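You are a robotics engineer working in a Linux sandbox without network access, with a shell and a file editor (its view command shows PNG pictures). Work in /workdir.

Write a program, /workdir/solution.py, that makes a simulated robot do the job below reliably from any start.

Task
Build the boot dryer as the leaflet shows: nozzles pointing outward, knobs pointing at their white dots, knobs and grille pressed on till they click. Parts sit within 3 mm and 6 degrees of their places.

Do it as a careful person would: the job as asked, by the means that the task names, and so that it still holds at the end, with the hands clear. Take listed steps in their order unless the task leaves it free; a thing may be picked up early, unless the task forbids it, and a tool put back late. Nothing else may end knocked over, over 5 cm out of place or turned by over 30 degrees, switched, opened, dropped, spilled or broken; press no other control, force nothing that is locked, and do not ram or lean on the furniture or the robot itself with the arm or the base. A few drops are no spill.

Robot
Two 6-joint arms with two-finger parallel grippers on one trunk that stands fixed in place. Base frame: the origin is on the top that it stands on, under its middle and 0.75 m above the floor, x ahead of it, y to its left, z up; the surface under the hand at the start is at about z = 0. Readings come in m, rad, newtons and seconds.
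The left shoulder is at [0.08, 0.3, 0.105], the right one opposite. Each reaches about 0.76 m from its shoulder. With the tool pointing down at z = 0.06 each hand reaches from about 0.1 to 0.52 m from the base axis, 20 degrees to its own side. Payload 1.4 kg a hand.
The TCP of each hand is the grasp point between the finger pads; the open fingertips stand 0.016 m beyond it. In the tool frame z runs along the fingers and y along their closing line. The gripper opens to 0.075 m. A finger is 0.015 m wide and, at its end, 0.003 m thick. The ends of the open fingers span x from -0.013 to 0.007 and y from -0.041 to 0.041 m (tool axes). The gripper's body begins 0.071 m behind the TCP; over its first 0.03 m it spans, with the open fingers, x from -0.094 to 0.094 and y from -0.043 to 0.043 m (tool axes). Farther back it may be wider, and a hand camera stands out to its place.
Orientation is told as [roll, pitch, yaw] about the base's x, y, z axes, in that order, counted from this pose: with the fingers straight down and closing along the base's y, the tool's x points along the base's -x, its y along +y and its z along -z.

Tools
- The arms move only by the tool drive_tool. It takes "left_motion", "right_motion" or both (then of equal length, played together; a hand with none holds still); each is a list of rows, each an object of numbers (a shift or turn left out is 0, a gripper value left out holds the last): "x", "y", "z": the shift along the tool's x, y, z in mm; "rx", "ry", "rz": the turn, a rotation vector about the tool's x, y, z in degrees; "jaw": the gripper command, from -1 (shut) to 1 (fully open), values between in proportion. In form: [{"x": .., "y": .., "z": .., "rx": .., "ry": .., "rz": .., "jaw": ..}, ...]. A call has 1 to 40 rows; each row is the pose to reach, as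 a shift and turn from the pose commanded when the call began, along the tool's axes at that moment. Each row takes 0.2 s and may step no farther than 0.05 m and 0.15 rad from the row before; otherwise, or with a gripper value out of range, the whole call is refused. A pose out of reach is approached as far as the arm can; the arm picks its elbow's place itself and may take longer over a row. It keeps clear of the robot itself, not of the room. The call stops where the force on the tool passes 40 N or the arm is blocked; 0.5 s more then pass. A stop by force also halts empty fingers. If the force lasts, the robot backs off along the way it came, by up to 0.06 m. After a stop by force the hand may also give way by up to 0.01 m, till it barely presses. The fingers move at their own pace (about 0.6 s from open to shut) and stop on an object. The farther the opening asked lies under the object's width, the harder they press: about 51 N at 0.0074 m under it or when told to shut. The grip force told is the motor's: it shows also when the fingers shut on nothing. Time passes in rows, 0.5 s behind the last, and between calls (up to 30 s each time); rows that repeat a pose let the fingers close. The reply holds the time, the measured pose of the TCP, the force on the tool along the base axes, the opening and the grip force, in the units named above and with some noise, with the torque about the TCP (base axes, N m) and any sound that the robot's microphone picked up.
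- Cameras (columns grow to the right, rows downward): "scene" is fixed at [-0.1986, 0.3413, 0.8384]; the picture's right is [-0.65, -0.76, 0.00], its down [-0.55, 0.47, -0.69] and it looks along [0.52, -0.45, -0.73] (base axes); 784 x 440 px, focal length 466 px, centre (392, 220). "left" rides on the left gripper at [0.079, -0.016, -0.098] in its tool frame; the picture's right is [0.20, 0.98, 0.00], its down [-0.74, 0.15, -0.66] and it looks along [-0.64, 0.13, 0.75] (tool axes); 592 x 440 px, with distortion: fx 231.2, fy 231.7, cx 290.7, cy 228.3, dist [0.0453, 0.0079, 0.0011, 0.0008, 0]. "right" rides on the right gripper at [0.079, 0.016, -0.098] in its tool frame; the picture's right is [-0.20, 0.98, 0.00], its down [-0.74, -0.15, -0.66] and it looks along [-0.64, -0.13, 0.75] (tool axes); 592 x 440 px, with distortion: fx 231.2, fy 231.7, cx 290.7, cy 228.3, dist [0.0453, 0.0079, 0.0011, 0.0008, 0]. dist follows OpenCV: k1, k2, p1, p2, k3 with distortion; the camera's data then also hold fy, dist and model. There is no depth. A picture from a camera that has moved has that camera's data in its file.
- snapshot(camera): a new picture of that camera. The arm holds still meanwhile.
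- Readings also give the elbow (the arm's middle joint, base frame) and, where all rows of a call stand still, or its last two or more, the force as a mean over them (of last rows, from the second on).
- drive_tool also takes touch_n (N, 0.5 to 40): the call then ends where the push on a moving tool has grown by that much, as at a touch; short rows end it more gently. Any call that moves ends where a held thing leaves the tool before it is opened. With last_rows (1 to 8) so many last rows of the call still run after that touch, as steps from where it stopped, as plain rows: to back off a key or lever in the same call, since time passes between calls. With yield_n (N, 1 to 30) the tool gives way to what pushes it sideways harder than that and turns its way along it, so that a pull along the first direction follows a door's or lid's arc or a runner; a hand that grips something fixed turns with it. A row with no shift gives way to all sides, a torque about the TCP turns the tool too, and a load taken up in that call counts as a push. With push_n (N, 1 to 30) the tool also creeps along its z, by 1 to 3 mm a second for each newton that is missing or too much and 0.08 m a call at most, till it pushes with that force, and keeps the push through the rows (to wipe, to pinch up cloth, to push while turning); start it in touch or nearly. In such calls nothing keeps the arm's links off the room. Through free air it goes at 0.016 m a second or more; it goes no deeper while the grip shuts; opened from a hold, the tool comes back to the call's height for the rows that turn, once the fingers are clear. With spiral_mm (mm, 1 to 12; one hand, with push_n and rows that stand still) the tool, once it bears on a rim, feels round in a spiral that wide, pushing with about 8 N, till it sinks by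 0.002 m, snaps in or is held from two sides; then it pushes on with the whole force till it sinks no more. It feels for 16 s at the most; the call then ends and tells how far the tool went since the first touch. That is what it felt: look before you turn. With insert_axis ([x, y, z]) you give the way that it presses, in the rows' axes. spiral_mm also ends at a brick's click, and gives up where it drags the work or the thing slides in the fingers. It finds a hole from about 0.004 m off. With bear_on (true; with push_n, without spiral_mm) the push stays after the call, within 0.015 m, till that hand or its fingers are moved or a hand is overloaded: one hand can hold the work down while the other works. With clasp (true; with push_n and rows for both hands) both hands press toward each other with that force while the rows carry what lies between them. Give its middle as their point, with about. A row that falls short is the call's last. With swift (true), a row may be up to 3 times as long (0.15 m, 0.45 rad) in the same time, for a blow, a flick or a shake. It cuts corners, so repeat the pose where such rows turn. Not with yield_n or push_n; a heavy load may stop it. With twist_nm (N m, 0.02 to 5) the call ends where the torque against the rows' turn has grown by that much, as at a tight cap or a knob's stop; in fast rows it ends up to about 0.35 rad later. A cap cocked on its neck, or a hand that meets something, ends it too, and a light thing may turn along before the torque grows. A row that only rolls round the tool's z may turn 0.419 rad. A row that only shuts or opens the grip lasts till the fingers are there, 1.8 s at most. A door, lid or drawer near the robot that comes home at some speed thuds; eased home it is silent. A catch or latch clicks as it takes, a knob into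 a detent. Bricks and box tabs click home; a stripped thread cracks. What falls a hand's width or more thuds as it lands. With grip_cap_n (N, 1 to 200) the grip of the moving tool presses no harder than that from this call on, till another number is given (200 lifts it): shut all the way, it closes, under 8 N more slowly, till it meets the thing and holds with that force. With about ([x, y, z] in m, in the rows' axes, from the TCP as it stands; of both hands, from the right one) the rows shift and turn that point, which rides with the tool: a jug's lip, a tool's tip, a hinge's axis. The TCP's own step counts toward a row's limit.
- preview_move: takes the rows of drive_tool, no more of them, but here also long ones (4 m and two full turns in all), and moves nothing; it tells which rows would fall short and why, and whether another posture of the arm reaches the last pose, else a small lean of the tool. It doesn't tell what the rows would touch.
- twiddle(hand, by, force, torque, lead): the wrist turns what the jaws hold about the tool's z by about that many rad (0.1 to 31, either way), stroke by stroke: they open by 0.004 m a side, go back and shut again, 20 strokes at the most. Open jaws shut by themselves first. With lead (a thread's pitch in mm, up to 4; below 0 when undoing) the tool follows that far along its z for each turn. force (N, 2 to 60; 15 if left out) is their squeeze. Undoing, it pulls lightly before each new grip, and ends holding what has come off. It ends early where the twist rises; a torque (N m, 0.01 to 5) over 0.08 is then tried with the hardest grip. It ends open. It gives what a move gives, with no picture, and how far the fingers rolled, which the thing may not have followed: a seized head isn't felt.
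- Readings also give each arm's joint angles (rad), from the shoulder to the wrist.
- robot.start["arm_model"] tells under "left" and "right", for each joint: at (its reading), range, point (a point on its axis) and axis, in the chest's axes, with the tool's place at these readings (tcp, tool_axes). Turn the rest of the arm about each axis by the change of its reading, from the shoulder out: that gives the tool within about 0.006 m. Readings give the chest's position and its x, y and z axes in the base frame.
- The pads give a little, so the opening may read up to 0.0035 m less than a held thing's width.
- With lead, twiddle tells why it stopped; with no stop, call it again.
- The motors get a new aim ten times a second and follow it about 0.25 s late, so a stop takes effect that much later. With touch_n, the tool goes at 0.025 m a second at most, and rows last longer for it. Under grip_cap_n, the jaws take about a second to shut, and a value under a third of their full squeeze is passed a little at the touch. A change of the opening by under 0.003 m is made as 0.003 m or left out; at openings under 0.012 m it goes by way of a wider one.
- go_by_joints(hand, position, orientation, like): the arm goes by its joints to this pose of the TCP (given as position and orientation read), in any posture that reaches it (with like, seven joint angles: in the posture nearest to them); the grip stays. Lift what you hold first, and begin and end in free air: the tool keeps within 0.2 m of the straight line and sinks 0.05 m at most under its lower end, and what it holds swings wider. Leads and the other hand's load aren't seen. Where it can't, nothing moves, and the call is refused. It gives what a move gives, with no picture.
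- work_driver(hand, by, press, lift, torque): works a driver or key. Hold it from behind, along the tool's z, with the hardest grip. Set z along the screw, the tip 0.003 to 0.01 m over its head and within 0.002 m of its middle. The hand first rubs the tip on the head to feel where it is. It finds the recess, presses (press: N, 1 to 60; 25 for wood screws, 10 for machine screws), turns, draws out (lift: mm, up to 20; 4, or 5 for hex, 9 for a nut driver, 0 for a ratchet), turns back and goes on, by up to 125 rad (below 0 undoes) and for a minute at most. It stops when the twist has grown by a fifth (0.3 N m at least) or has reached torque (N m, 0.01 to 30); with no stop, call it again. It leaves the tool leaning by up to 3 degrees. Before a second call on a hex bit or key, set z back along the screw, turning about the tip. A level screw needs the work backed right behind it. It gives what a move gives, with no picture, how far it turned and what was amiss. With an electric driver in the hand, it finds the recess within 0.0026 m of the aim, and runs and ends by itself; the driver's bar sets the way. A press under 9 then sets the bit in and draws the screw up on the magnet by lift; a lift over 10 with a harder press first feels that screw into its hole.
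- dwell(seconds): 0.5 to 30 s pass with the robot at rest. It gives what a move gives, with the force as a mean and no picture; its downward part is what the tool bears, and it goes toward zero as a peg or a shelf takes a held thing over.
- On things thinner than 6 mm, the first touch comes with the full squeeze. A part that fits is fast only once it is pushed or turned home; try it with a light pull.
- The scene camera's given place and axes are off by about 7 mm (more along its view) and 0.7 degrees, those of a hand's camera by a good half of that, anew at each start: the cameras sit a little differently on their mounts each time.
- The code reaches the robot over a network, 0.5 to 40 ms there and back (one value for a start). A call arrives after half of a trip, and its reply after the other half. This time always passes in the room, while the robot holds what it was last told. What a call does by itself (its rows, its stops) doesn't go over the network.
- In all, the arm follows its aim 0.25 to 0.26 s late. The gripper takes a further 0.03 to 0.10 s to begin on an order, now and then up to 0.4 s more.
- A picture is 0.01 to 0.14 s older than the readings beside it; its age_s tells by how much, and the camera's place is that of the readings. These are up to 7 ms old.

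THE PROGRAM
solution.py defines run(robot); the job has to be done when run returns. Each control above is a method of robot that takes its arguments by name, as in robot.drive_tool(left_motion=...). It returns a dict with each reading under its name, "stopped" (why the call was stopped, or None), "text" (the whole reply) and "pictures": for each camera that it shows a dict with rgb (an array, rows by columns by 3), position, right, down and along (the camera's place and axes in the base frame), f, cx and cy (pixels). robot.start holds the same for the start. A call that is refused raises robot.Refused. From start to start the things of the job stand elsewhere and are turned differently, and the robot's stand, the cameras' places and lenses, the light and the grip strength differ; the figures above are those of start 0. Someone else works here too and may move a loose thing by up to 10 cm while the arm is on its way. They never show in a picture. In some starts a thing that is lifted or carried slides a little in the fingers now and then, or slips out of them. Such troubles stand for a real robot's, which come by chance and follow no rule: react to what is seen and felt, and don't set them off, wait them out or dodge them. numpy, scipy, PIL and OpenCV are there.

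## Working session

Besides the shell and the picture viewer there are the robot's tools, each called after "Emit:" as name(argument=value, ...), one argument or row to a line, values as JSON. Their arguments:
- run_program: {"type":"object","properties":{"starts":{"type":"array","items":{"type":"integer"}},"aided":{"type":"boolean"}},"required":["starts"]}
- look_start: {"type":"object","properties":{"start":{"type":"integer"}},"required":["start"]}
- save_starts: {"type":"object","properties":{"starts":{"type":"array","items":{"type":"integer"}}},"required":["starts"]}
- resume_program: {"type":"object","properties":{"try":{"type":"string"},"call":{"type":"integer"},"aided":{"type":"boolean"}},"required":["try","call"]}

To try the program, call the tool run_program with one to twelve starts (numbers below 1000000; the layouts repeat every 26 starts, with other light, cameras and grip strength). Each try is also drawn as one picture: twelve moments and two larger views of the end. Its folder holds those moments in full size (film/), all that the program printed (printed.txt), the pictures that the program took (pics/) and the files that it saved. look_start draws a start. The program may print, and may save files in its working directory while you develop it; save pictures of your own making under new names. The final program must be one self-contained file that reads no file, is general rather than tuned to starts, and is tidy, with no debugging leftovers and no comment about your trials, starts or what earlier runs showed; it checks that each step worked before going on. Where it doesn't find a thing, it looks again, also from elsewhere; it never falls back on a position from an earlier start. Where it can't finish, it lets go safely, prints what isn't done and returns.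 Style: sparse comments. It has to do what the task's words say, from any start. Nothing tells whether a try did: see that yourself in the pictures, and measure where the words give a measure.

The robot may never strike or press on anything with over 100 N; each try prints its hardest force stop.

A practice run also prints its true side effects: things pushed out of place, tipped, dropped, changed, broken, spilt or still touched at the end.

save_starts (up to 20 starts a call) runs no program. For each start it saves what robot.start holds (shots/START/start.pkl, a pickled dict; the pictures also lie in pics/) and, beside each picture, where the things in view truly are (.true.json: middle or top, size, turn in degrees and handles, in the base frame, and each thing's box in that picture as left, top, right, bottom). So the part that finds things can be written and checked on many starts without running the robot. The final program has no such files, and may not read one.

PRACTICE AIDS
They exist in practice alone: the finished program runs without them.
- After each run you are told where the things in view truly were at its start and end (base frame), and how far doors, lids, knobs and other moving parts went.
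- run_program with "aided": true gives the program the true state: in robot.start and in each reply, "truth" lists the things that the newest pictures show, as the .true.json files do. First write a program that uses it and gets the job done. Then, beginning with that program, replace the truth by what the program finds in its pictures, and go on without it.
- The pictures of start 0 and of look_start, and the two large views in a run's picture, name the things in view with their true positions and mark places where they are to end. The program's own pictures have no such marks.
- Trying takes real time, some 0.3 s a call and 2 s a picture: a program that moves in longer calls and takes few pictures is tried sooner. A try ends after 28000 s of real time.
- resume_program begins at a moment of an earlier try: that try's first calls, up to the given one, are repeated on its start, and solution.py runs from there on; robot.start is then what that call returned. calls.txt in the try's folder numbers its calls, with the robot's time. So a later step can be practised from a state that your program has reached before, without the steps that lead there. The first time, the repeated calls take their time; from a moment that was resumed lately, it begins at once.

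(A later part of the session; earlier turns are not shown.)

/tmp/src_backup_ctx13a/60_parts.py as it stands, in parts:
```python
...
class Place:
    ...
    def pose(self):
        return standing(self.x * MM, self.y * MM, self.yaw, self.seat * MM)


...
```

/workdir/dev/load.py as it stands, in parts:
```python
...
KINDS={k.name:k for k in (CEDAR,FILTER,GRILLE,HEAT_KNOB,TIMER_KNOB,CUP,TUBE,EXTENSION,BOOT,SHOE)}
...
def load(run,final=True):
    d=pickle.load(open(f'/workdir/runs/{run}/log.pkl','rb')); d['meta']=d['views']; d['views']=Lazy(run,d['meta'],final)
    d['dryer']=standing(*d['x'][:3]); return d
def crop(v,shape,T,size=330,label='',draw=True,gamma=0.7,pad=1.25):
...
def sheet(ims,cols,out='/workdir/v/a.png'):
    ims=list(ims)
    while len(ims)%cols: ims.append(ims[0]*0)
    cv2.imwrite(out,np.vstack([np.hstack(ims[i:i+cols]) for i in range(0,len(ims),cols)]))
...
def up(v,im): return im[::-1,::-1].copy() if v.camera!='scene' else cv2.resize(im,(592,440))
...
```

Emit:
run_program(
  starts=[235,236,237,238,239,240,242,243,244,245],
)

```text
start 235: the program ran to its end; ended at 1240 s after 1469 calls; force stops 0; side effects: none; picture: runs/043_start235/film.png
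truly, at the start (base frame, m): boot dryer base middle [0.334, -0.008, 0.042], turned -90.0 degrees; dryer air filter middle [0.262, 0.3, 0.014], turned -107.0 degrees; cedar scent block middle [0.075, -0.157, 0.023], turned -24.0 degrees; drip cup middle [0.163, 0.492, 0.007], turned -160.0 degrees; long air tube middle [0.205, 0.376, 0.048], turned 133.0 degrees; shoe nozzle middle [0.401, 0.206, 0.04], turned -50.0 degrees; drip cup middle [0.52, -0.288, 0.007], turned 162.0 degrees; long air tube middle [0.115, -0.4, 0.048], turned 87.0 degrees; shoe nozzle middle [0.333, -0.247, 0.04], turned 6.0 degrees; drip cup middle [0.026, 0.157, 0.007], turned 143.0 degrees; long air tube middle [0.53, 0.368, 0.048], turned -32.0 degrees; short extension tube middle [0.362, 0.404, 0.036], turned -73.0 degrees; boot nozzle middle [0.444, 0.342, 0.048], turned 144.0 degrees; drip cup middle [0.404, -0.522, 0.007], turned -23.0 degrees; long air tube middle [0.458, -0.37, 0.048], turned -91.0 degrees; short extension tube middle [0.38, -0.344, 0.036], turned 168.0 degrees
truly, at the end (base frame, m): boot dryer base middle [0.334, -0.008, 0.042], turned -90.0 degrees; cedar scent block middle [0.431, -0.007, 0.051], turned -90.0 degrees; drip cup middle [0.401, 0.078, 0.057], turned -100.0 degrees; long air tube middle [0.265, 0.077, 0.111], turned -47.0 degrees; shoe nozzle middle [0.266, -0.104, 0.179], turned -90.0 degrees; drip cup middle [0.266, -0.094, 0.057], turned 162.0 degrees; long air tube middle [0.266, -0.093, 0.111], turned -102.0 degrees; shoe nozzle middle [0.265, 0.087, 0.179], turned 91.0 degrees; drip cup middle [0.265, 0.077, 0.057], turned 154.0 degrees; long air tube middle [0.401, 0.078, 0.111], turned -149.0 degrees; short extension tube middle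 [0.401, 0.077, 0.175], turned -47.0 degrees; boot nozzle middle [0.403, -0.107, 0.238], turned -89.0 degrees; drip cup middle [0.402, -0.092, 0.057], turned -163.0 degrees; long air tube middle [0.403, -0.092, 0.111], turned -93.0 degrees; short extension tube middle [0.403, -0.093, 0.175], turned -177.0 degrees; boot nozzle middle [0.401, 0.091, 0.238], turned 91.0 degrees
169 pics 1612 s; 3 events: 143:F ould come too near the robot@g|955:off boot z0 a30|1087:off boot z-1 a-30
yaws [2.9, -0.4, 0.9, 0.5, 0.8, 0.4]

start 236: the program ran to its end; ended at 1319 s after 948 calls; force stops 0; side effects: none; picture: runs/043_start236/film.png
truly, at the start (base frame, m): boot dryer base middle [0.296, 0.05, 0.042], turned -89.0 degrees; dryer air filter middle [0.159, 0.329, 0.014], turned -90.0 degrees; cedar scent block middle [0.104, -0.173, 0.023], turned -80.0 degrees; drip cup middle [0.478, 0.534, 0.007], turned 2.0 degrees; long air tube middle [0.427, 0.367, 0.048], turned 64.0 degrees; shoe nozzle middle [0.35, 0.427, 0.04], turned -9.0 degrees; drip cup middle [0.15, -0.295, 0.007], turned 89.0 degrees; long air tube middle [0.422, -0.398, 0.048], turned 127.0 degrees; shoe nozzle middle [0.397, -0.144, 0.04], turned -57.0 degrees; drip cup middle [0.077, 0.553, 0.007], turned -93.0 degrees; long air tube middle [0.41, 0.292, 0.048], turned 167.0 degrees; short extension tube middle [0.315, 0.529, 0.036], turned -167.0 degrees; boot nozzle middle [0.195, 0.421, 0.048], turned 25.0 degrees; drip cup middle [0.192, -0.39, 0.007], turned -28.0 degrees; long air tube middle [0.325, -0.201, 0.048], turned 98.0 degrees; short extension tube middle [0.306, -0.269, 0.036], turned 18.0 degrees
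truly, at the end (base frame, m): boot dryer base middle [0.296, 0.05, 0.042], turned -89.0 degrees; cedar scent block middle [0.393, 0.052, 0.051], turned -89.0 degrees; drip cup middle [0.226, 0.134, 0.057], turned 63.0 degrees; long air tube middle [0.363, 0.136, 0.111], turned 71.0 degrees; shoe nozzle middle [0.226, 0.146, 0.179], turned 91.0 degrees; drip cup middle [0.362, 0.137, 0.057], turned 130.0 degrees; long air tube middle [0.229, -0.036, 0.111], turned 129.0 degrees; shoe nozzle middle [0.23, -0.047, 0.179], turned -89.0 degrees; drip cup middle [0.23, -0.035, 0.057], turned -41.0 degrees; long air tube middle [0.226, 0.135, 0.111], turned -2.0 degrees; short extension tube middle [0.363, 0.136, 0.175], turned 155.0 degrees; boot nozzle middle [0.362, 0.15, 0.238], turned 91.0 degrees; drip cup middle [0.365, -0.034, 0.057], turned 73.0 degrees; long air tube middle [0.365, -0.034, 0.111], turned 90.0 degrees; short extension tube middle [0.365, -0.034, 0.175], turned 58.0 degrees; boot nozzle middle [0.365, -0.047, 0.238], turned -89.0 degrees
truly, parts that move: small spray bottle trigger turns from 0 (shut) to 20 (open) degrees: -0 at the start, -0 to -0 on the way, -0 at the end
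180 pics 1568 s; 1 events: 1012:off boot z-0 a-61
yaws [2.0, 0.3, -0.1, 0.1, 0.6, 0.8]

start 237: the program ran to its end; ended at 1210 s after 862 calls; force stops 0; side effects: none; picture: runs/043_start237/film.png
truly, at the start (base frame, m): boot dryer base middle [0.314, 0.008, 0.042], turned -87.0 degrees; cedar scent block middle [0.31, -0.208, 0.023], turned -169.0 degrees; drip cup middle [0.217, 0.286, 0.007], turned 22.0 degrees; long air tube middle [0.06, 0.101, 0.048], turned 37.0 degrees; shoe nozzle middle [0.401, 0.267, 0.04], turned 15.0 degrees; drip cup middle [0.375, -0.391, 0.007], turned 166.0 degrees; long air tube middle [0.502, -0.278, 0.048], turned -167.0 degrees; shoe nozzle middle [0.438, -0.234, 0.04], turned 94.0 degrees; drip cup middle [0.37, 0.464, 0.007], turned 115.0 degrees; long air tube middle [0.505, 0.249, 0.048], turned 57.0 degrees; short extension tube middle [0.244, 0.377, 0.036], turned -96.0 degrees; boot nozzle middle [0.365, 0.361, 0.048], turned -74.0 degrees; drip cup middle [0.091, 0.003, 0.007], turned -93.0 degrees; long air tube middle [0.268, -0.355, 0.048], turned 75.0 degrees; short extension tube middle [0.367, -0.493, 0.036], turned 48.0 degrees; boot nozzle middle [0.473, -0.354, 0.048], turned 69.0 degrees
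truly, at the end (base frame, m): boot dryer base middle [0.314, 0.008, 0.042], turned -87.0 degrees; drip cup middle [0.25, -0.08, 0.057], turned -44.0 degrees; long air tube middle [0.242, 0.09, 0.111], turned -51.0 degrees; shoe nozzle middle [0.25, -0.09, 0.179], turned -87.0 degrees; drip cup middle [0.386, -0.074, 0.057], turned -170.0 degrees; long air tube middle [0.25, -0.08, 0.111], turned -164.0 degrees; shoe nozzle middle [0.242, 0.1, 0.179], turned 92.0 degrees; drip cup middle [0.242, 0.09, 0.057], turned 118.0 degrees; long air tube middle [0.378, 0.096, 0.111], turned 65.0 degrees; drip cup middle [0.378, 0.097, 0.057], turned -51.0 degrees; long air tube middle [0.386, -0.073, 0.111], turned 72.0 degrees; short extension tube middle [0.386, -0.073, 0.175], turned 157.0 degrees; boot nozzle middle [0.387, -0.087, 0.238], turned -86.0 degrees; dryer intake grille middle [0.344, 0.01, 0.061], turned -18.0 degrees; small spray bottle trigger middle [0.39, 0.679, 0.18], turned to -0.0 degrees (shut 0.0, open 20.0); small spray bottle middle [0.4, 0.65, 0.112], turned -70.0 degrees
truly, parts that move: small spray bottle trigger turns from 0 (shut) to 20 (open) degrees: -0 at the start, -0 to -0 on the way, -0 at the end
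169 pics 1522 s; 12 events: 204:GUARD line_to|207:GUARD line_to|247:unseen grille in approach #41|247:lose grille in approach|250:replan grille|703:F the arm was held up@approach|713:F the arm was held up@approach|895:off boot z-1 a90|906:F the arm was held up@approach|1002:off boot z-0 
yaws [-0.2, -0.7, 0.1, 1.3, -0.1, 0.1]

start 238: the program ran to its end; ended at 1407 s after 1222 calls; force stops 0; side effects: none; picture: runs/043_start238/film.png
truly, at the start (base frame, m): boot dryer base middle [0.288, 0.003, 0.042], turned -97.0 degrees; dryer air filter middle [0.014, 0.141, 0.014], turned -180.0 degrees; cedar scent block middle [0.461, -0.097, 0.023], turned -166.0 degrees; drip cup middle [0.203, 0.386, 0.007], turned -177.0 degrees; long air tube middle [0.474, 0.034, 0.048], turned -127.0 degrees; shoe nozzle middle [0.403, 0.207, 0.04], turned 0.0 degrees; drip cup middle [0.277, -0.272, 0.007], turned -174.0 degrees; long air tube middle [0.407, -0.214, 0.048], turned -119.0 degrees; shoe nozzle middle [0.355, -0.388, 0.04], turned -126.0 degrees; drip cup middle [0.356, 0.483, 0.007], turned 55.0 degrees; long air tube middle [0.525, 0.256, 0.048], turned 139.0 degrees; short extension tube middle [0.185, 0.299, 0.036], turned 93.0 degrees; boot nozzle middle [0.334, 0.317, 0.048], turned 179.0 degrees; drip cup middle [0.249, -0.452, 0.007], turned -58.0 degrees; long air tube middle [0.473, -0.291, 0.048], turned 87.0 degrees; short extension tube middle [0.456, -0.432, 0.036], turned 81.0 degrees
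truly, at the end (base frame, m): boot dryer base middle [0.288, 0.003, 0.042], turned -97.0 degrees; cedar scent block middle [0.384, -0.009, 0.051], turned 83.0 degrees; shoe nozzle middle [0.208, -0.083, 0.179], turned -98.0 degrees; drip cup middle [0.345, -0.09, 0.057], turned 178.0 degrees; long air tube middle [0.345, -0.09, 0.111], turned 124.0 degrees; shoe nozzle middle [0.233, 0.107, 0.179], turned 83.0 degrees; short extension tube middle [0.366, 0.08, 0.175], turned -45.0 degrees; boot nozzle middle [0.344, -0.105, 0.238], turned -97.0 degrees; drip cup middle [0.21, -0.073, 0.057], turned 24.0 degrees; long air tube middle [0.21, -0.073, 0.111], turned -98.0 degrees; short extension tube middle [0.345, -0.09, 0.175], turned -157.0 degrees; boot nozzle middle [0.367, 0.094, 0.238], turned 83.0 degrees; dryer intake grille middle [0.318, 0.0, 0.061], turned -25.0 degrees; dryer timer knob middle [0.197, 0.015, 0.059], turned -96.0 degrees; dryer heat knob middle [0.251, 0.008, 0.059], turned -99.0 degrees; small spray bottle trigger middle [0.39, 0.679, 0.18], turned to -0.0 degrees (shut 0.0, open 20.0)
truly, parts that move: small spray bottle trigger turns from 0 (shut) to 20 (open) degrees: -0 at the start, -0 to -0 on the way, -0 at the end
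195 pics 1672 s; 10 events: 441:unseen timer knob in inspect #65|672:STOP  the held thing left the tool; the comma|672:lose air tube in feel|672:F e slipped out of the fingers@go|945:F ould come too near the robot@g|1264:off shoe z-0 a8|1295:off shoe z-1 a-6|1301:replan shoe nozzle
yaws [-1.2, -0.4, 0.5, -0.0, -0.1, 0.1]

start 239: the program ran to its end; ended at 1666 s after 1236 calls; force stops 0; side effects: none; picture: runs/043_start239/film.png
truly, at the start (base frame, m): boot dryer base middle [0.304, 0.098, 0.042], turned -95.0 degrees; dryer air filter middle [0.105, 0.46, 0.014], turned -174.0 degrees; cedar scent block middle [0.367, -0.396, 0.023], turned 8.0 degrees; drip cup middle [0.407, 0.32, 0.007], turned -62.0 degrees; long air tube middle [0.485, 0.294, 0.048], turned -90.0 degrees; shoe nozzle middle [0.325, 0.436, 0.04], turned -106.0 degrees; drip cup middle [0.158, -0.189, 0.007], turned -63.0 degrees; long air tube middle [0.48, 0.048, 0.048], turned 35.0 degrees; shoe nozzle middle [0.254, -0.095, 0.04], turned 6.0 degrees; drip cup middle [0.38, 0.541, 0.007], turned -3.0 degrees; long air tube middle [0.208, 0.388, 0.048], turned -136.0 degrees; short extension tube middle [0.554, 0.347, 0.036], turned -79.0 degrees; boot nozzle middle [0.491, 0.459, 0.048], turned -168.0 degrees; drip cup middle [0.446, -0.199, 0.007], turned 93.0 degrees; short extension tube middle [0.355, -0.34, 0.036], turned -70.0 degrees; boot nozzle middle [0.376, -0.275, 0.048], turned 170.0 degrees
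truly, at the end (base frame, m): boot dryer base middle [0.304, 0.098, 0.042], turned -94.0 degrees; cedar scent block middle [0.401, 0.091, 0.051], turned 85.0 degrees; drip cup middle [0.378, 0.178, 0.057], turned 64.0 degrees; long air tube middle [0.243, 0.189, 0.112], turned 138.0 degrees; shoe nozzle middle [0.325, 0.436, 0.04], turned -106.0 degrees; drip cup middle [0.365, 0.008, 0.057], turned -97.0 degrees; long air tube middle [0.229, 0.019, 0.112], turned -101.0 degrees; shoe nozzle middle [0.254, -0.095, 0.04], turned 6.0 degrees; drip cup middle [0.242, 0.189, 0.057], turned -7.0 degrees; long air tube middle [0.378, 0.178, 0.112], turned 89.0 degrees; short extension tube middle [0.554, 0.347, 0.036], turned -79.0 degrees; boot nozzle middle [0.491, 0.459, 0.048], turned -168.0 degrees; drip cup middle [0.23, 0.018, 0.057], turned 109.0 degrees; long air tube middle [0.273, 0.305, 0.048], turned 70.0 degrees; short extension tube middle [0.355, -0.34, 0.036], turned -70.0 degrees; boot nozzle middle [0.376, -0.275, 0.048], turned 170.0 degrees
Stopped because the air tube does not go on
Not properly fitted: air tube, extension, extension, boot nozzle, boot nozzle, shoe nozzle, shoe nozzle
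213 pics 2106 s; 52 events: 277:nothome gril|318:unseen heat knob in approach #48|693:unseen air tube in approach #97|693:lose air tube in approach|696:replan air tube|826:replan air tube|827:replan air tube|839:replan air tube|885:jam air |913:jam air |942:jam air |970:jam air |971:F th
yaws [-0.4, -1.8]

start 240: the program ran to its end; ended at 1230 s after 861 calls; force stops 0; side effects: none; picture: runs/043_start240/film.png
truly, at the start (base frame, m): boot dryer base middle [0.291, -0.001, 0.042], turned -88.0 degrees; dryer air filter middle [0.059, 0.096, 0.014], turned 45.0 degrees; cedar scent block middle [0.469, -0.027, 0.023], turned -135.0 degrees; drip cup middle [0.289, 0.469, 0.007], turned 121.0 degrees; long air tube middle [0.484, 0.16, 0.048], turned 4.0 degrees; shoe nozzle middle [0.304, 0.202, 0.04], turned -42.0 degrees; drip cup middle [0.251, -0.318, 0.007], turned 16.0 degrees; long air tube middle [0.479, -0.23, 0.048], turned -78.0 degrees; shoe nozzle middle [0.413, -0.305, 0.04], turned -7.0 degrees; drip cup middle [0.192, 0.47, 0.007], turned -169.0 degrees; long air tube middle [0.536, 0.268, 0.048], turned -110.0 degrees; short extension tube middle [0.478, 0.389, 0.036], turned 147.0 degrees; boot nozzle middle [0.396, 0.41, 0.048], turned -71.0 degrees; drip cup middle [0.209, -0.426, 0.007], turned 47.0 degrees; long air tube middle [0.652, -0.285, 0.048], turned -70.0 degrees; short extension tube middle [0.461, -0.377, 0.036], turned -37.0 degrees
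truly, at the end (base frame, m): boot dryer base middle [0.291, -0.001, 0.042], turned -88.0 degrees; shoe nozzle middle [0.226, -0.1, 0.179], turned -88.0 degrees; drip cup middle [0.362, -0.085, 0.057], turned 138.0 degrees; long air tube middle [0.362, -0.085, 0.111], turned -57.0 degrees; drip cup middle [0.221, 0.082, 0.057], turned -167.0 degrees; boot nozzle middle [0.363, -0.099, 0.238], turned -88.0 degrees; drip cup middle [0.225, -0.089, 0.057], turned 48.0 degrees; long air tube middle [0.226, -0.089, 0.111], turned -71.0 degrees; short extension tube middle [0.362, -0.085, 0.175], turned 64.0 degrees; boot nozzle middle [0.356, 0.1, 0.238], turned 92.0 degrees; dryer intake grille middle [0.321, 0.0, 0.061], turned -81.0 degrees; small spray bottle trigger middle [0.39, 0.679, 0.18], turned to -0.0 degrees (shut 0.0, open 20.0); small spray bottle middle [0.4, 0.65, 0.112], turned -70.0 degrees
truly, parts that move: small spray bottle trigger turns from 0 (shut) to 20 (open) degrees: -0 at the start, -0 to -0 on the way, -0 at the end
172 pics 1426 s; 10 events: 368:unseen timer knob in inspect #57|374:unseen timer knob in inspect #58|376:loosen|516:loosen|664:STOP  the held thing left the tool; the comma|664:lose air tube in feel|664:F e slipped out of the fingers@go|664:loosen
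yaws [1.8, 1.4, 0.6, 0.1, 0.1, 1.0]

start 242: the program ran to its end; ended at 1422 s after 1019 calls; force stops 0; side effects: none; picture: runs/043_start242/film.png
truly, at the start (base frame, m): boot dryer base middle [0.299, -0.206, 0.042], turned -85.0 degrees; dryer air filter middle [0.091, -0.024, 0.014], turned 148.0 degrees; cedar scent block middle [0.47, -0.614, 0.023], turned -139.0 degrees; drip cup middle [0.213, 0.104, 0.007], turned 71.0 degrees; long air tube middle [0.291, 0.177, 0.048], turned -165.0 degrees; shoe nozzle middle [0.449, 0.047, 0.04], turned -5.0 degrees; drip cup middle [0.118, -0.524, 0.007], turned -71.0 degrees; long air tube middle [0.49, -0.53, 0.048], turned -78.0 degrees; shoe nozzle middle [0.327, -0.446, 0.04], turned -165.0 degrees; drip cup middle [0.333, 0.287, 0.007], turned 109.0 degrees; long air tube middle [0.439, -0.017, 0.048], turned 123.0 degrees; short extension tube middle [0.527, 0.103, 0.036], turned -98.0 degrees; boot nozzle middle [0.397, 0.155, 0.048], turned -7.0 degrees; drip cup middle [0.264, -0.662, 0.007], turned -38.0 degrees; long air tube middle [0.615, -0.528, 0.048], turned 114.0 degrees; short extension tube middle [0.314, -0.536, 0.036], turned -126.0 degrees
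truly, at the end (base frame, m): boot dryer base middle [0.299, -0.206, 0.042], turned -85.0 degrees; cedar scent block middle [0.395, -0.198, 0.051], turned -85.0 degrees; drip cup middle [0.36, -0.116, 0.057], turned 176.0 degrees; long air tube middle [0.224, -0.128, 0.111], turned 130.0 degrees; shoe nozzle middle [0.223, -0.117, 0.179], turned 95.0 degrees; drip cup middle [0.238, -0.297, 0.057], turned -66.0 degrees; long air tube middle [0.375, -0.285, 0.111], turned -74.0 degrees; shoe nozzle middle [0.24, -0.308, 0.179], turned -85.0 degrees; drip cup middle [0.224, -0.127, 0.057], turned -2.0 degrees; long air tube middle [0.359, -0.116, 0.111], turned 128.0 degrees; short extension tube middle [0.359, -0.116, 0.175], turned -93.0 degrees; boot nozzle middle [0.376, -0.3, 0.238], turned -84.0 degrees; drip cup middle [0.374, -0.285, 0.057], turned 18.0 degrees; long air tube middle [0.239, -0.297, 0.111], turned 169.0 degrees; short extension tube middle [0.375, -0.285, 0.175], turned -17.0 degrees; boot nozzle middle [0.357, -0.102, 0.238], turned 96.0 degrees
truly, parts that move: small spray bottle trigger turns from 0 (shut) to 20 (open) degrees: -0 at the start, -0 to -0 on the way, -0 at the end
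198 pics 1760 s; 16 events: 196:jam ceda|372:unseen timer knob in inspect #57|519:unseen drip cup in approach #79|519:lose drip cup in approach|522:replan drip cup|901:off boot z-1 a30|922:F the arm was held up@approach|1088:off shoe z1 a-59|1125:off shoe z-1 a-11|1167:off shoe z-0 a3|12
yaws [0.5, 1.6, 0.7, 1.2, -1.4, -0.3]

start 243: the program ran to its end; ended at 1224 s after 895 calls; force stops 0; side effects: none; picture: runs/043_start243/film.png
truly, at the start (base frame, m): boot dryer base middle [0.304, -0.211, 0.042], turned -90.0 degrees; dryer air filter middle [0.024, 0.123, 0.014], turned -138.0 degrees; cedar scent block middle [0.488, -0.474, 0.023], turned 33.0 degrees; drip cup middle [0.266, 0.018, 0.007], turned 158.0 degrees; long air tube middle [0.472, -0.273, 0.048], turned 56.0 degrees; shoe nozzle middle [0.333, 0.119, 0.04], turned -7.0 degrees; drip cup middle [0.11, -0.511, 0.007], turned -73.0 degrees; long air tube middle [0.625, -0.501, 0.048], turned -95.0 degrees; shoe nozzle middle [0.377, -0.568, 0.04], turned 73.0 degrees; drip cup middle [0.183, 0.139, 0.007], turned 13.0 degrees; long air tube middle [0.295, 0.2, 0.048], turned -101.0 degrees; short extension tube middle [0.516, 0.089, 0.036], turned 123.0 degrees; boot nozzle middle [0.418, 0.207, 0.048], turned -24.0 degrees; drip cup middle [0.239, -0.523, 0.007], turned 93.0 degrees; long air tube middle [0.486, -0.533, 0.048], turned -84.0 degrees; short extension tube middle [0.33, -0.428, 0.036], turned 91.0 degrees
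truly, at the end (base frame, m): boot dryer base middle [0.304, -0.211, 0.042], turned -90.0 degrees; cedar scent block middle [0.4, -0.211, 0.051], turned 89.0 degrees; drip cup middle [0.372, -0.126, 0.057], turned 178.0 degrees; long air tube middle [0.371, -0.296, 0.111], turned 45.0 degrees; shoe nozzle middle [0.236, -0.115, 0.179], turned 89.0 degrees; drip cup middle [0.371, -0.297, 0.057], turned -24.0 degrees; long air tube middle [0.235, -0.296, 0.111], turned -129.0 degrees; shoe nozzle middle [0.235, -0.306, 0.179], turned -91.0 degrees; drip cup middle [0.234, -0.295, 0.057], turned 14.0 degrees; long air tube middle [0.236, -0.125, 0.111], turned 168.0 degrees; short extension tube middle [0.372, -0.127, 0.175], turned 62.0 degrees; boot nozzle middle [0.371, -0.112, 0.238], turned 90.0 degrees; drip cup middle [0.236, -0.125, 0.057], turned -176.0 degrees; long air tube middle [0.372, -0.126, 0.111], turned -84.0 degrees; short extension tube middle [0.372, -0.296, 0.175], turned 64.0 degrees; boot nozzle middle [0.372, -0.311, 0.238], turned -91.0 degrees
176 pics 1625 s; 7 events: 829:off boot z-0 a89|862:off boot z0 a19|1023:off shoe z-0 a-52|1066:off shoe z0 a-11|1098:STOP  the arm was blocked; the commanded pose|1184:off shoe z-1 a3
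yaws [0.4, 0.8, -0.0, -0.5, 0.0, -0.2]

start 244: the program ran to its end; ended at 1261 s after 870 calls; force stops 0; side effects: none; picture: runs/043_start244/film.png
truly, at the start (base frame, m): boot dryer base middle [0.271, -0.092, 0.042], turned -80.0 degrees; dryer air filter middle [0.165, 0.309, 0.014], turned -19.0 degrees; cedar scent block middle [0.251, -0.544, 0.023], turned -145.0 degrees; drip cup middle [0.302, 0.212, 0.007], turned 83.0 degrees; long air tube middle [0.651, 0.194, 0.048], turned -133.0 degrees; shoe nozzle middle [0.284, 0.118, 0.04], turned -180.0 degrees; drip cup middle [0.132, -0.432, 0.007], turned 84.0 degrees; long air tube middle [0.475, -0.006, 0.048], turned -118.0 degrees; shoe nozzle middle [0.328, -0.428, 0.04], turned 46.0 degrees; drip cup middle [0.456, 0.219, 0.007], turned -126.0 degrees; long air tube middle [0.546, 0.235, 0.048], turned -174.0 degrees; short extension tube middle [0.666, 0.269, 0.036], turned -43.0 degrees; boot nozzle middle [0.291, 0.358, 0.048], turned 13.0 degrees; drip cup middle [0.472, -0.542, 0.007], turned -19.0 degrees; long air tube middle [0.594, -0.37, 0.048], turned -111.0 degrees; short extension tube middle [0.426, -0.443, 0.036], turned 114.0 degrees
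truly, at the end (base frame, m): boot dryer base middle [0.332, -0.081, 0.042], turned -82.0 degrees; cedar scent block middle [0.428, -0.067, 0.051], turned 98.0 degrees; drip cup middle [0.252, -0.006, 0.057], turned 91.0 degrees; long air tube middle [0.277, -0.174, 0.111], turned 146.0 degrees; shoe nozzle middle [0.278, -0.185, 0.179], turned -81.0 degrees; drip cup middle [0.412, -0.155, 0.057], turned 92.0 degrees; long air tube middle [0.412, -0.155, 0.111], turned -115.0 degrees; shoe nozzle middle [0.25, 0.003, 0.179], turned 98.0 degrees; drip cup middle [0.386, 0.014, 0.057], turned 73.0 degrees; long air tube middle [0.252, -0.007, 0.111], turned -166.0 degrees; short extension tube middle [0.387, 0.014, 0.175], turned -132.0 degrees; boot nozzle middle [0.385, 0.028, 0.238], turned 98.0 degrees; drip cup middle [0.277, -0.175, 0.057], turned 40.0 degrees; long air tube middle [0.387, 0.014, 0.111], turned -102.0 degrees; short extension tube middle [0.412, -0.155, 0.175], turned 170.0 degrees; boot nozzle middle [0.413, -0.168, 0.238], turned -82.0 degrees
174 pics 1524 s; 3 events: 949:off boot z-0 a90|980:off boot z-0 a29|1112:off boot z0 a-10
yaws [1.2, -0.3, 0.2, -0.8, -0.1, -0.6]

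start 245: the program ran to its end; ended at 1581 s after 2295 calls; force stops 0; side effects: none; picture: runs/043_start245/film.png
truly, at the start (base frame, m): boot dryer base middle [0.258, -0.041, 0.042], turned -94.0 degrees; dryer air filter middle [0.416, 0.186, 0.014], turned -160.0 degrees; cedar scent block middle [-0.006, -0.358, 0.023], turned 88.0 degrees; drip cup middle [0.566, 0.258, 0.007], turned -123.0 degrees; long air tube middle [0.429, 0.046, 0.048], turned 75.0 degrees; shoe nozzle middle [0.215, 0.175, 0.04], turned -58.0 degrees; drip cup middle [0.176, -0.427, 0.007], turned -170.0 degrees; long air tube middle [0.53, -0.413, 0.048], turned -138.0 degrees; shoe nozzle middle [0.272, -0.384, 0.04], turned -12.0 degrees; drip cup middle [-0.009, 0.132, 0.007], turned 113.0 degrees; long air tube middle [0.367, 0.321, 0.048], turned -33.0 degrees; short extension tube middle [0.146, 0.34, 0.036], turned -59.0 degrees; boot nozzle middle [0.243, 0.273, 0.048], turned -157.0 degrees; drip cup middle [0.362, -0.501, 0.007], turned -42.0 degrees; long air tube middle [0.441, -0.357, 0.048], turned 62.0 degrees; short extension tube middle [0.452, -0.434, 0.036], turned -8.0 degrees
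truly, at the end (base frame, m): boot dryer base middle [0.258, -0.041, 0.042], turned -94.0 degrees; cedar scent block middle [0.354, -0.047, 0.051], turned 85.0 degrees; shoe nozzle middle [0.184, -0.132, 0.179], turned -94.0 degrees; drip cup middle [0.319, -0.131, 0.057], turned -113.0 degrees; long air tube middle [0.184, -0.121, 0.111], turned -122.0 degrees; shoe nozzle middle [0.195, 0.059, 0.179], turned 86.0 degrees; boot nozzle middle [0.319, -0.144, 0.238], turned -93.0 degrees; drip cup middle [0.184, -0.122, 0.057], turned 44.0 degrees; long air tube middle [0.32, -0.13, 0.111], turned 146.0 degrees; short extension tube middle [0.32, -0.13, 0.175], turned -14.0 degrees; boot nozzle middle [0.331, 0.055, 0.238], turned 87.0 degrees; dryer intake grille middle [0.287, -0.043, 0.061], turned 18.0 degrees; dryer timer knob middle [0.166, -0.035, 0.059], turned -96.0 degrees; dryer heat knob middle [0.22, -0.038, 0.059], turned -96.0 degrees; small spray bottle middle [0.35, 0.6, 0.112], turned -70.0 degrees; boot dryer leaflet middle [0.569, -0.061, 0.133], turned -90.0 degrees
truly, parts that move: small spray bottle trigger turns from 0 (shut) to 20 (open) degrees: -0 at the start, -0 to -0 on the way, -0 at the end
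216 pics 1900 s; 22 events: 154:F ould come too near the robot@g|200:lose cedar block in advance|250:F ould come too near the robot@g|268:GUARD line_to|270:GUARD g|273:F ot get round the cedar block@g|290:GUARD line_to|292:GUARD line_to|294:GUARD g|297:F ot get round the cedar block@g|31
yaws [-1.3, 0.5, -0.0, 0.9, -0.4, 0.3]
```

```bash
cd /workdir; awk '/^6[6-9][0-9]s CARRY/{p=1} p' runs/043_start239/debug.txt | grep -v "nudge\|settle\|text" | cut -c1-190 | head -150
```

```text
678s CARRY air tube left place from [480. 118.] to [-68. -85.] yaw -160 tilt 12 w 38 score 84 keep 17 wall 701
    measure 96 approach air tube [-0.3  0.3  0.1  0.1 -0.1  0. ] 0.77 116
    measure 96 review air tube [ 0.1  0.8  0.3  0.2 -0.1  0. ] 0.85 110
    measure 97 approach air tube NONE 0.17 126
!! 693:unseen air tube in approach #97
!! 693:lose air tube in approach
!! 696:replan air tube
706s detect: missing [] doubtful 16980 views [99, 100, 101] [('air tube', [474.0, 152.0, 20.0], 91)]
706s CARRY air tube left place from [480.  49.] to [-68. -85.] yaw -130 tilt 18 w 38 score 82 keep 17 wall 761
    measure 102 approach air tube [-0.7 -0.5 -1.1 -0.  -0.1 -0. ] 0.72 126
    measure 103 approach air tube [ 0.3  1.2  0.3 -0.  -0.1 -0. ] 0.7 126
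    grasp gap -1.6 force 55.9
    held 104 True [ 0.6  0.4  0.8  0.1 -0.3  0. ] 0.69 83
    held 105 True [ 0.2  0.4  0.2  0.4  0.  -0. ] 0.71 84
    sight 105 left False [-0.8 -1.  -0.6 -0.3  0.1 -0. ] 0.77 91
    enter True miss [  0.   -0.7 -10.3]
      press 5 [ 0.3 -0.2 -0.1] z 64.9 F [0.3, -0.2, 7.5] False
    home True miss [ 0.3 -0.4 -1.1]
    sight 106 left False [ 0.1 -0.6 -0.4 -0.2 -0.   0. ] 0.76 93
    measure 106 inspect air tube [-0.4 -0.1  0.3  0.1 -0.1  0. ] 0.82 108
    inspect air tube [ 0.2  0.3  0.3 -0.1 -0.2  0. ] sound True
776s CARRY air tube left relay from [474. 152.] to [258. 300.] yaw 13 tilt 96 w 38 score 24 keep 17 wall 827
    measure 108 approach air tube [ 1.7  0.5  0.4  0.2 -1.   0. ] 0.63 113
    measure 109 approach air tube [ 0.1  0.2 -0.6  0.2 -0.1  0. ] 0.53 108
    grasp gap -1.6 force 55.6
    held 110 True [ 0.1  0.6 -0.7  0.4  0.  -0. ] 0.46 84
    held 111 True [ 0.  -0.   0.1 -0.1  0.1  0. ] 0.49 84
      press 4 [ 0.9 -0.6 -0.8] z 19.6 F [0.5, 1.5, 5.1] False
    measure 112 put_down air tube [-0.2 -4.1 -0.3 -0.1 -1.  -0. ] 0.57 110
821s CARRY air tube left place from [259. 296.] to [ 68. -85.] yaw 30 tilt 60 w 38 score 76 keep 17 wall 865
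    measure 114 approach air tube [-9.   0.9 -1.3  0.1 10.8 -0. ] 0.49 71
!! 826:replan air tube
826s CARRY air tube left place from [258. 297.] to [ 68. -85.] yaw 30 tilt 66 w 38 score 57 keep 17 wall 870
    measure 116 approach air tube [-7.5  1.4  1.1  1.5  8.3 -0.1] 0.49 68
!! 827:replan air tube
827s CARRY air tube left relay from [259. 298.] to [247. 319.] yaw 121 tilt 96 w 38 score 46 keep 17 wall 882
    measure 118 approach air tube [ 14.2  -2.2   1.6  -1.8 -18.   -0.3] 0.69 108
!! 839:replan air tube
839s CARRY air tube left place from [257. 296.] to [ 68. -85.] yaw 30 tilt 60 w 38 score 75 keep 17 wall 890
    measure 120 approach air tube [ 1.4  0.3  0.1 -0.4 -0.1 -0. ] 0.45 61
    measure 121 approach air tube [-0.9 -0.2  1.6  0.3 -0.3  0. ] 0.66 112
    grasp gap -1.3 force 56.1
    held 122 True [ 0.1 -0.4 -0.5 -0.6 -0.5 -0. ] 0.59 82
    held 123 True [ 0.3  0.1 -0.   0.4  0.1 -0. ] 0.59 82
    sight 123 left False [-1.2  0.2 -0.5 -0.   0.1  0.1] 0.19 70
      press 8 [0.6 0.1 2.9] z 105.0 F [-1.0, -0.3, 11.5] False
    enter False miss [-10.5   0.2 -41.2]
!! 885:jam air 
    held 124 True [-0.4  0.3  0.1  0.1  0.4 -0. ] 0.58 82
    sight 124 left False [-0.4  0.5 -0.1  0.1 -0.1  0. ] 0.34 60
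    held 125 True [-0.  0. -0.  0.  0. -0.] 0.58 81
    sight 125 left False [-0.4 -0.  -0.4  0.1 -0.  -0. ] 0.3 60
    held 126 True [ 0.   0.   0.   0.1 -0.   0. ] 0.59 82
    sight 126 left False [-1.3  0.2 -0.7  0.   0.1  0.1] 0.27 69
      press 8 [0.9 0.2 2.4] z 104.6 F [0.1, -0.7, 10.2] False
    enter False miss [-11.7  -0.6 -40.8]
!! 913:jam air 
    held 127 True [-0.2  0.2  0.   0.   0.2 -0. ] 0.56 81
    sight 127 left False [-0.6  0.2 -0.3  0.1 -0.   0. ] 0.31 69
    held 128 True [ 0.  -0.   0.  -0.  -0.1 -0. ] 0.57 82
    sight 128 left False [-0.4  0.3 -0.4  0.1 -0.1  0. ] 0.34 59
    held 129 True [ 0.   0.   0.   0.  -0.1  0. ] 0.56 82
    sight 129 left False [-0.8  0.6 -0.4  0.2 -0.1  0. ] 0.31 69
      press 8 [0.8 0.4 2.3] z 104.4 F [-1.1, -2.4, 13.8] False
    enter False miss [-12.    1.7 -40.6]
!! 942:jam air 
    held 130 True [-0.4  0.2  0.   0.1  0.5 -0. ] 0.56 81
    sight 130 left False [-0.7  0.2 -0.4  0.1  0.   0. ] 0.34 69
    held 131 True [ 0.1 -0.   0.  -0.  -0.1 -0. ] 0.57 82
    sight 131 left False [-0.8 -0.  -0.6  0.1  0.  -0. ] 0.34 69
    held 132 True [-0.   0.  -0.   0.1  0.  -0. ] 0.57 82
    sight 132 left False [-1.   0.5 -0.6  0.1 -0.   0. ] 0.34 69
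      press 8 [-0.2 -0.6  2.7] z 105.0 F [0.0, -0.1, 10.3] False
    enter False miss [-11.2   1.7 -41.2]
!! 970:jam air 
!! 971:F the air tube does not go on@carry
    held 133 True [-0.6  0.2 -0.1 -0.  -0.1 -0. ] 0.56 81
      press 4 [ 3.5  0.9 -4.6] z 21.0 F [0.0, -0.4, 3.2] False
    measure 134 put_down air tube [ 0.1  0.7  2.5  0.2 -0.   0. ] 0.68 110
989s CARRY air tube left place from [261. 297.] to [ 68. -85.] yaw -20 tilt 60 w 38 score 74 keep 17 wall 1199
    measure 136 approach air tube [-9.6  0.8  0.1  1.1 11.1 -0.1] 0.5 70
!! 994:replan air tube
994s CARRY air tube left place from [261. 298.] to [ 68. -85.] yaw -20 tilt 66 w 38 score 56 keep 17 wall 1203
    measure 138 approach air tube [ -0.2   0.9 -17.3   1.1   5.8  -0.1] 0.63 15
!! 995:replan air tube
995s CARRY air tube left relay from [244. 295.] to [205. 332.] yaw 86 tilt 84 w 38 score 46 keep 17 wall 1216
    measure 140 approach air tube [  8.   -1.2  19.3  -2.1 -16.7  -0.3] 0.69 112
!! 1006:replan air tube
1006s CARRY air tube left place from [260. 297.] to [ 68. -85.] yaw -20 tilt 60 w 38 score 74 keep 17 wall 1224
    measure 142 approach air tube [ 0.6  0.  -0.4 -0.  -0.2 -0. ] 0.33 83
    measure 143 approach air tube [-0.7 -0.3  1.9  0.1 -0.4  0. ] 0.68 112
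    grasp gap -1.3 force 56.2
    held 144 True [-0.1 -0.4 -0.4 -0.5  0.1  0. ] 0.57 82
!! 1029:F the arm was held up@put_on
    held 145 True [-0.   0.4 -0.1  0.3 -0.   0. ] 0.59 82
      press 4 [ 3.6  0.6 -3.6] z 21.2 F [0.2, -0.6, 3.7] False
    measure 146 put_down air tube [ 0.4  0.5  2.   0.2  0.5 -0. ] 0.67 110
1044s CARRY air tube left place from [264. 298.] to [ 68. -85.] yaw -50 tilt 60 w 38 score 71 keep 17 wall 1273
    measure 148 approach air tube [-4.3  0.4 -2.2  0.6  4.6 -0. ] 0.34 54
    measure 149 approach air tube [ 3.9 -0.5  2.9 -0.4 -3.8 -0. ] 0.66 108
    grasp gap -1.3 force 56.0
    held 150 True [-0.5  0.   0.1 -0.4 -1.  -0. ] 0.56 81
!! 1069:F the arm was held up@put_on
    held 151 True [-1.4  0.9  0.   0.8  1.5 -0. ] 0.62 81
      press 4 [0.9 1.  1.6] z 65.8 F [-3.1, 1.0, 8.3] False
    measure 152 put_down air tube [ 9.4 -7.9 -0.7  0.1  0.  -0. ] 0.37 103
1087s CARRY air tube left place from [276. 318.] to [ 68. -85.] yaw -100 tilt 18 w 38 score 84 keep 17 wall 1324
    measure 154 approach air tube [ 1.2  1.6  3.  -0.  -0.  -0. ] 0.34 127
    measure 155 approach air tube [-0.1 -0.9  0.6  0.  -0.   0. ] 0.35 127
    grasp gap -1.3 force 55.6
    held 156 True [ 0. -0.  0.  0.  0.  0.] 0.45 82
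    held 157 True [ 1.3  3.2 -0.6  1.5 -0.6  0. ] 0.42 79
!! 1113:held air tube #157 True [ 1.3  3.2 -0.6  1.5 -0.6  0. ]
    sight 157 left False [ 0.   0.3 -0.1  0.  -0.   0. ] 0.73 40
      press 8 [-0.3 -0.   0.3] z 84.6 F [1.0, -0.5, 10.6] False
    enter False miss [ -0.3   0.1 -20.8]
!! 1128:jam air 
    held 158 True [ 0.   0.  -0.1 -0.3  0.2  0. ] 0.42 79
    sight 158 left False [-0.3 -0.3 -0.  -0.   0.  -0. ] 0.72 40
      press 8 [-0.  -0.5  0.4] z 84.1 F [-0.8, 0.6, 10.6] False
    enter False miss [ -0.6   1.  -20.3]
!! 1143:jam air 
    held 159 True [ 0.1  0.1  0.1  0.3 -0.2  0. ] 0.41 79
    sight 159 left False [-0.2 -0.2 -0.  -0.   0.  -0. ] 0.72 39
      press 8 [ 0.2 -0.4  0.9] z 84.5 F [0.7, -1.1, 10.0] False
    enter False miss [  0.6   0.1 -20.7]
!! 1162:jam air 
    held 160 True [-0.6 -0.4  3.6  7.4 -3.4  0.2] 0.41 79
!! 1164:held air tube #160 True [-0.6 -0.4  3.6  7.4 -3.4  0.2]
    sight 160 left False [-0.3 -0.3 -0.1 -0.   0.   0. ] 0.7 38
!! 1164:F ifted too far in the fingers@put_on
    held 161 True [ 0.2  0.2 -0.7 -0.8  0.5  0. ] 0.43 79
      press 4 [ 0.  -0.2  0.5] z 52.5 F [-0.2, 1.5, 7.0] False
    measure 162 put_down air tube [-4.8 -2.8  2.2 -0.  -0.  -0. ] 0.36 126
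1186s CARRY air tube left place from [275. 314.] to [ 68. -85.] yaw -120 tilt 18 w 38 score 84 keep 17 wall 1456
    measure 164 approach air tube [-0.7  0.4 -0.4  0.   0.  -0. ] 0.37 126
    measure 165 approach air tube [ 0.5 -0.2 -1.3 -0.  -0.1 -0. ] 0.34 127
    grasp gap -1.3 force 56.6
    held 166 True [ 0.8  3.   0.8  6.9 -2.9  0.2] 0.41 80
!! 1199:held air tube #166 True [ 0.8  3.   0.8  6.9 -2.9  0.2]
!! 1199:F ifted too far in the fingers@put_on
    held 167 True [ 0.   0.1  0.2  0.2  0.  -0. ] 0.4 80
      press 4 [ 1.4 -0.  -0.6] z 51.7 F [0.9, 1.0, 5.7] False
    measure 168 put_down air tube [-0.2 -5.2  1.8 -0.  -0.  -0. ] 0.36 126
1210s CARRY air tube left place from [277. 310.] to [ 68. -85.] yaw -140 tilt 18 w 38 score 84 keep 17 wall 1482
    measure 170 approach air tube [-1.1  0.4 -0.1  0.   0.1 -0. ] 0.37 127
    measure 171 approach air tube [ 0.9 -0.4 -1.6  0.  -0.1  0. ] 0.32 127
    grasp gap -1.3 force 56.4
    held 172 True [ 1.3  3.7  0.3  6.8 -3.   0.2] 0.41 80
!! 1223:held air tube #172 True [ 1.3  3.7  0.3  6.8 -3.   0.2]
```

```bash
cd /workdir/dev; cat > t93.py <<'EOF'
from load import *
r=sys.argv[1]; d=load(r,False); ims=[]
for n in map(int,sys.argv[2:]):
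    v=d['views'][n]
    for name,T,who,share in v.notes:
        if name!='dryer': ims.append(crop(v,KINDS[name].shape,T,label=f'{n} {who} {share:.2f}',pad=1.6)); break
    else: ims.append(cv2.resize(up(v,v.rgb[...,::-1]),(330,330)))
sheet(ims,4)
EOF
python3 t93.py 043_start239 96 97 108 109 110 112 114 118 123 152 154 157
```

```text
(no output)
```

View /workdir/v/a.png

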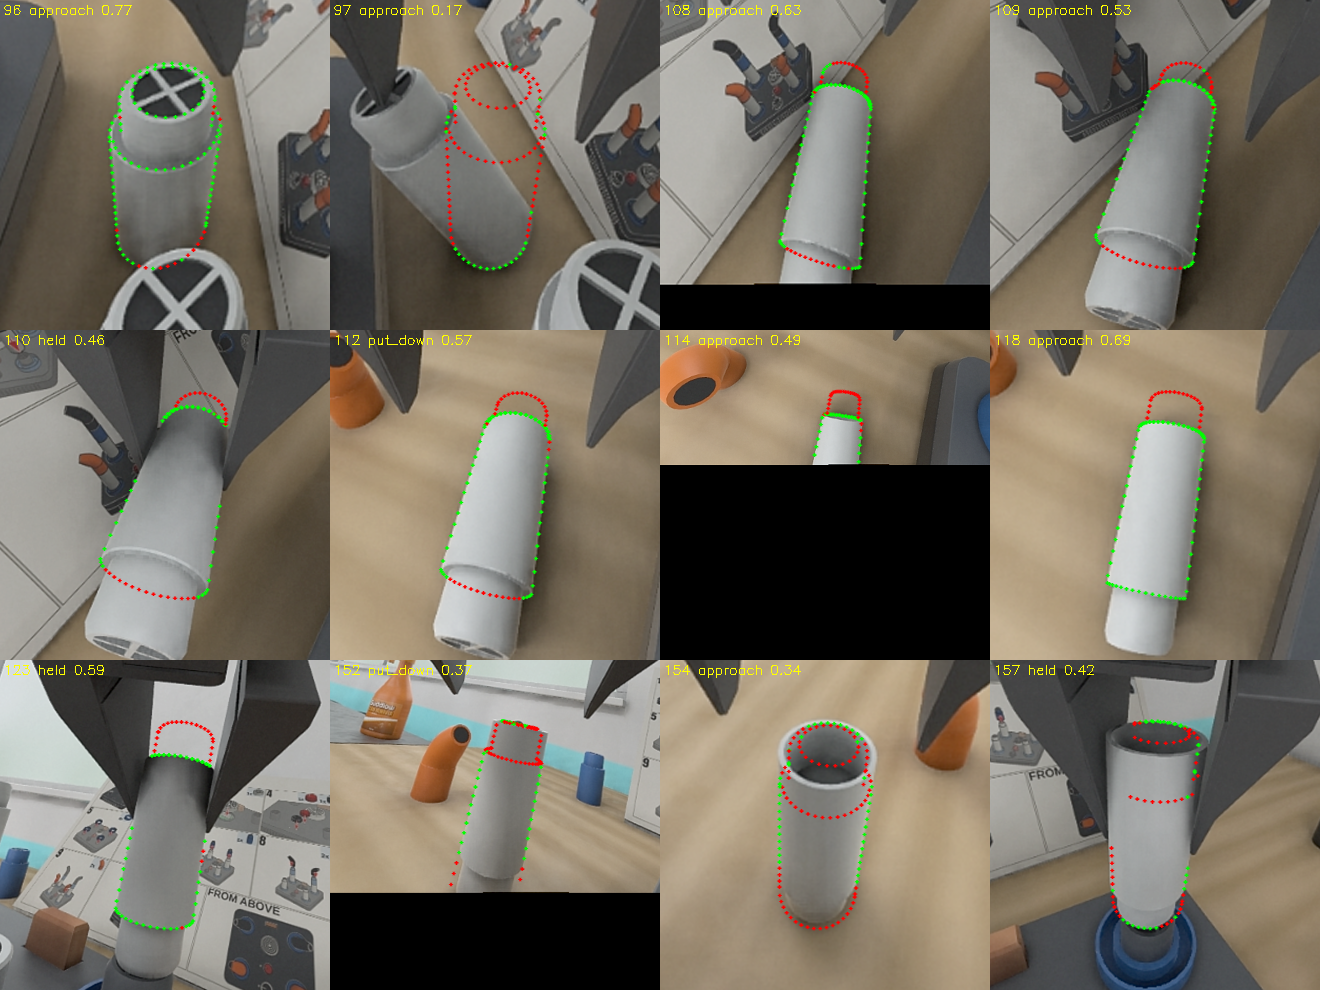

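```bash
cd /workdir/dev; cat > t94.py <<'EOF'
from load import *
d=load('043_start239',False)
t0,t1=d['meta'][95]['t'],d['meta'][98]['t']
print([(i,d['meta'][i]['t']) for i in range(95,99)])
for m in d['moves']:
    if t0<=m['t']<=t1: print(m['t'],m['who'],m['n'],(m['tool'][:3,3]*1000).round(),'y',m['tool'][:3,1].round(2).tolist(),'z',m['tool'][:3,2].round(2).tolist(),m['q'].round(2).tolist(),round(m['gap'],3),m['F'],m['adrift'])
for n in (96,97):
    v=d['views'][n]
    for name,T,who,share in v.notes: print(n,name,who,((v.pose@T)[:3,3]*1000).round())
ims=[up(d['views'][n],d['views'][n].rgb[...,::-1]) for n in (96,97)]
sheet(ims,2)
EOF
python3 t94.py
```

```text
[(95, 677.7), (96, 688.9), (97, 692.6), (98, 695.7)]
677.7 command 8 [240. 194. 177.] y [0.96, 0.27, -0.01] z [0.05, -0.19, -0.98] [-0.59, -0.22, 1.78, 1.42, 0.1, 0.76] 0.075 [-2.2, 1.1, -2.0] False
684.8 command 21 [523.  88. 143.] y [-0.84, 0.49, -0.23] z [0.31, 0.08, -0.95] [-0.43, 0.88, 0.46, 1.52, -0.24, -1.42] 0.075 [-2.3, 1.2, -0.6] False
685.9 jaws 2 [522.  89. 140.] y [-0.84, 0.49, -0.22] z [0.3, 0.09, -0.95] [-0.43, 0.89, 0.46, 1.53, -0.25, -1.42] 0.064 [1.2, 0.4, 1.3] False
692.6 command 11 [466. 114. 108.] y [-0.86, 0.51, 0.01] z [0.09, 0.18, -0.98] [-0.43, 0.76, 0.81, 1.54, -0.24, -1.41] 0.064 [0.8, -1.9, 6.3] False
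695.7 command 10 [521.  89. 141.] y [-0.84, 0.49, -0.22] z [0.3, 0.09, -0.95] [-0.43, 0.86, 0.51, 1.5, -0.24, -1.42] 0.064 [-4.4, 1.7, -1.7] False
96 air tube approach [480. 118.   0.]
96 air tube review [480.  49.   0.]
97 air tube approach [477. 124.   1.]
```

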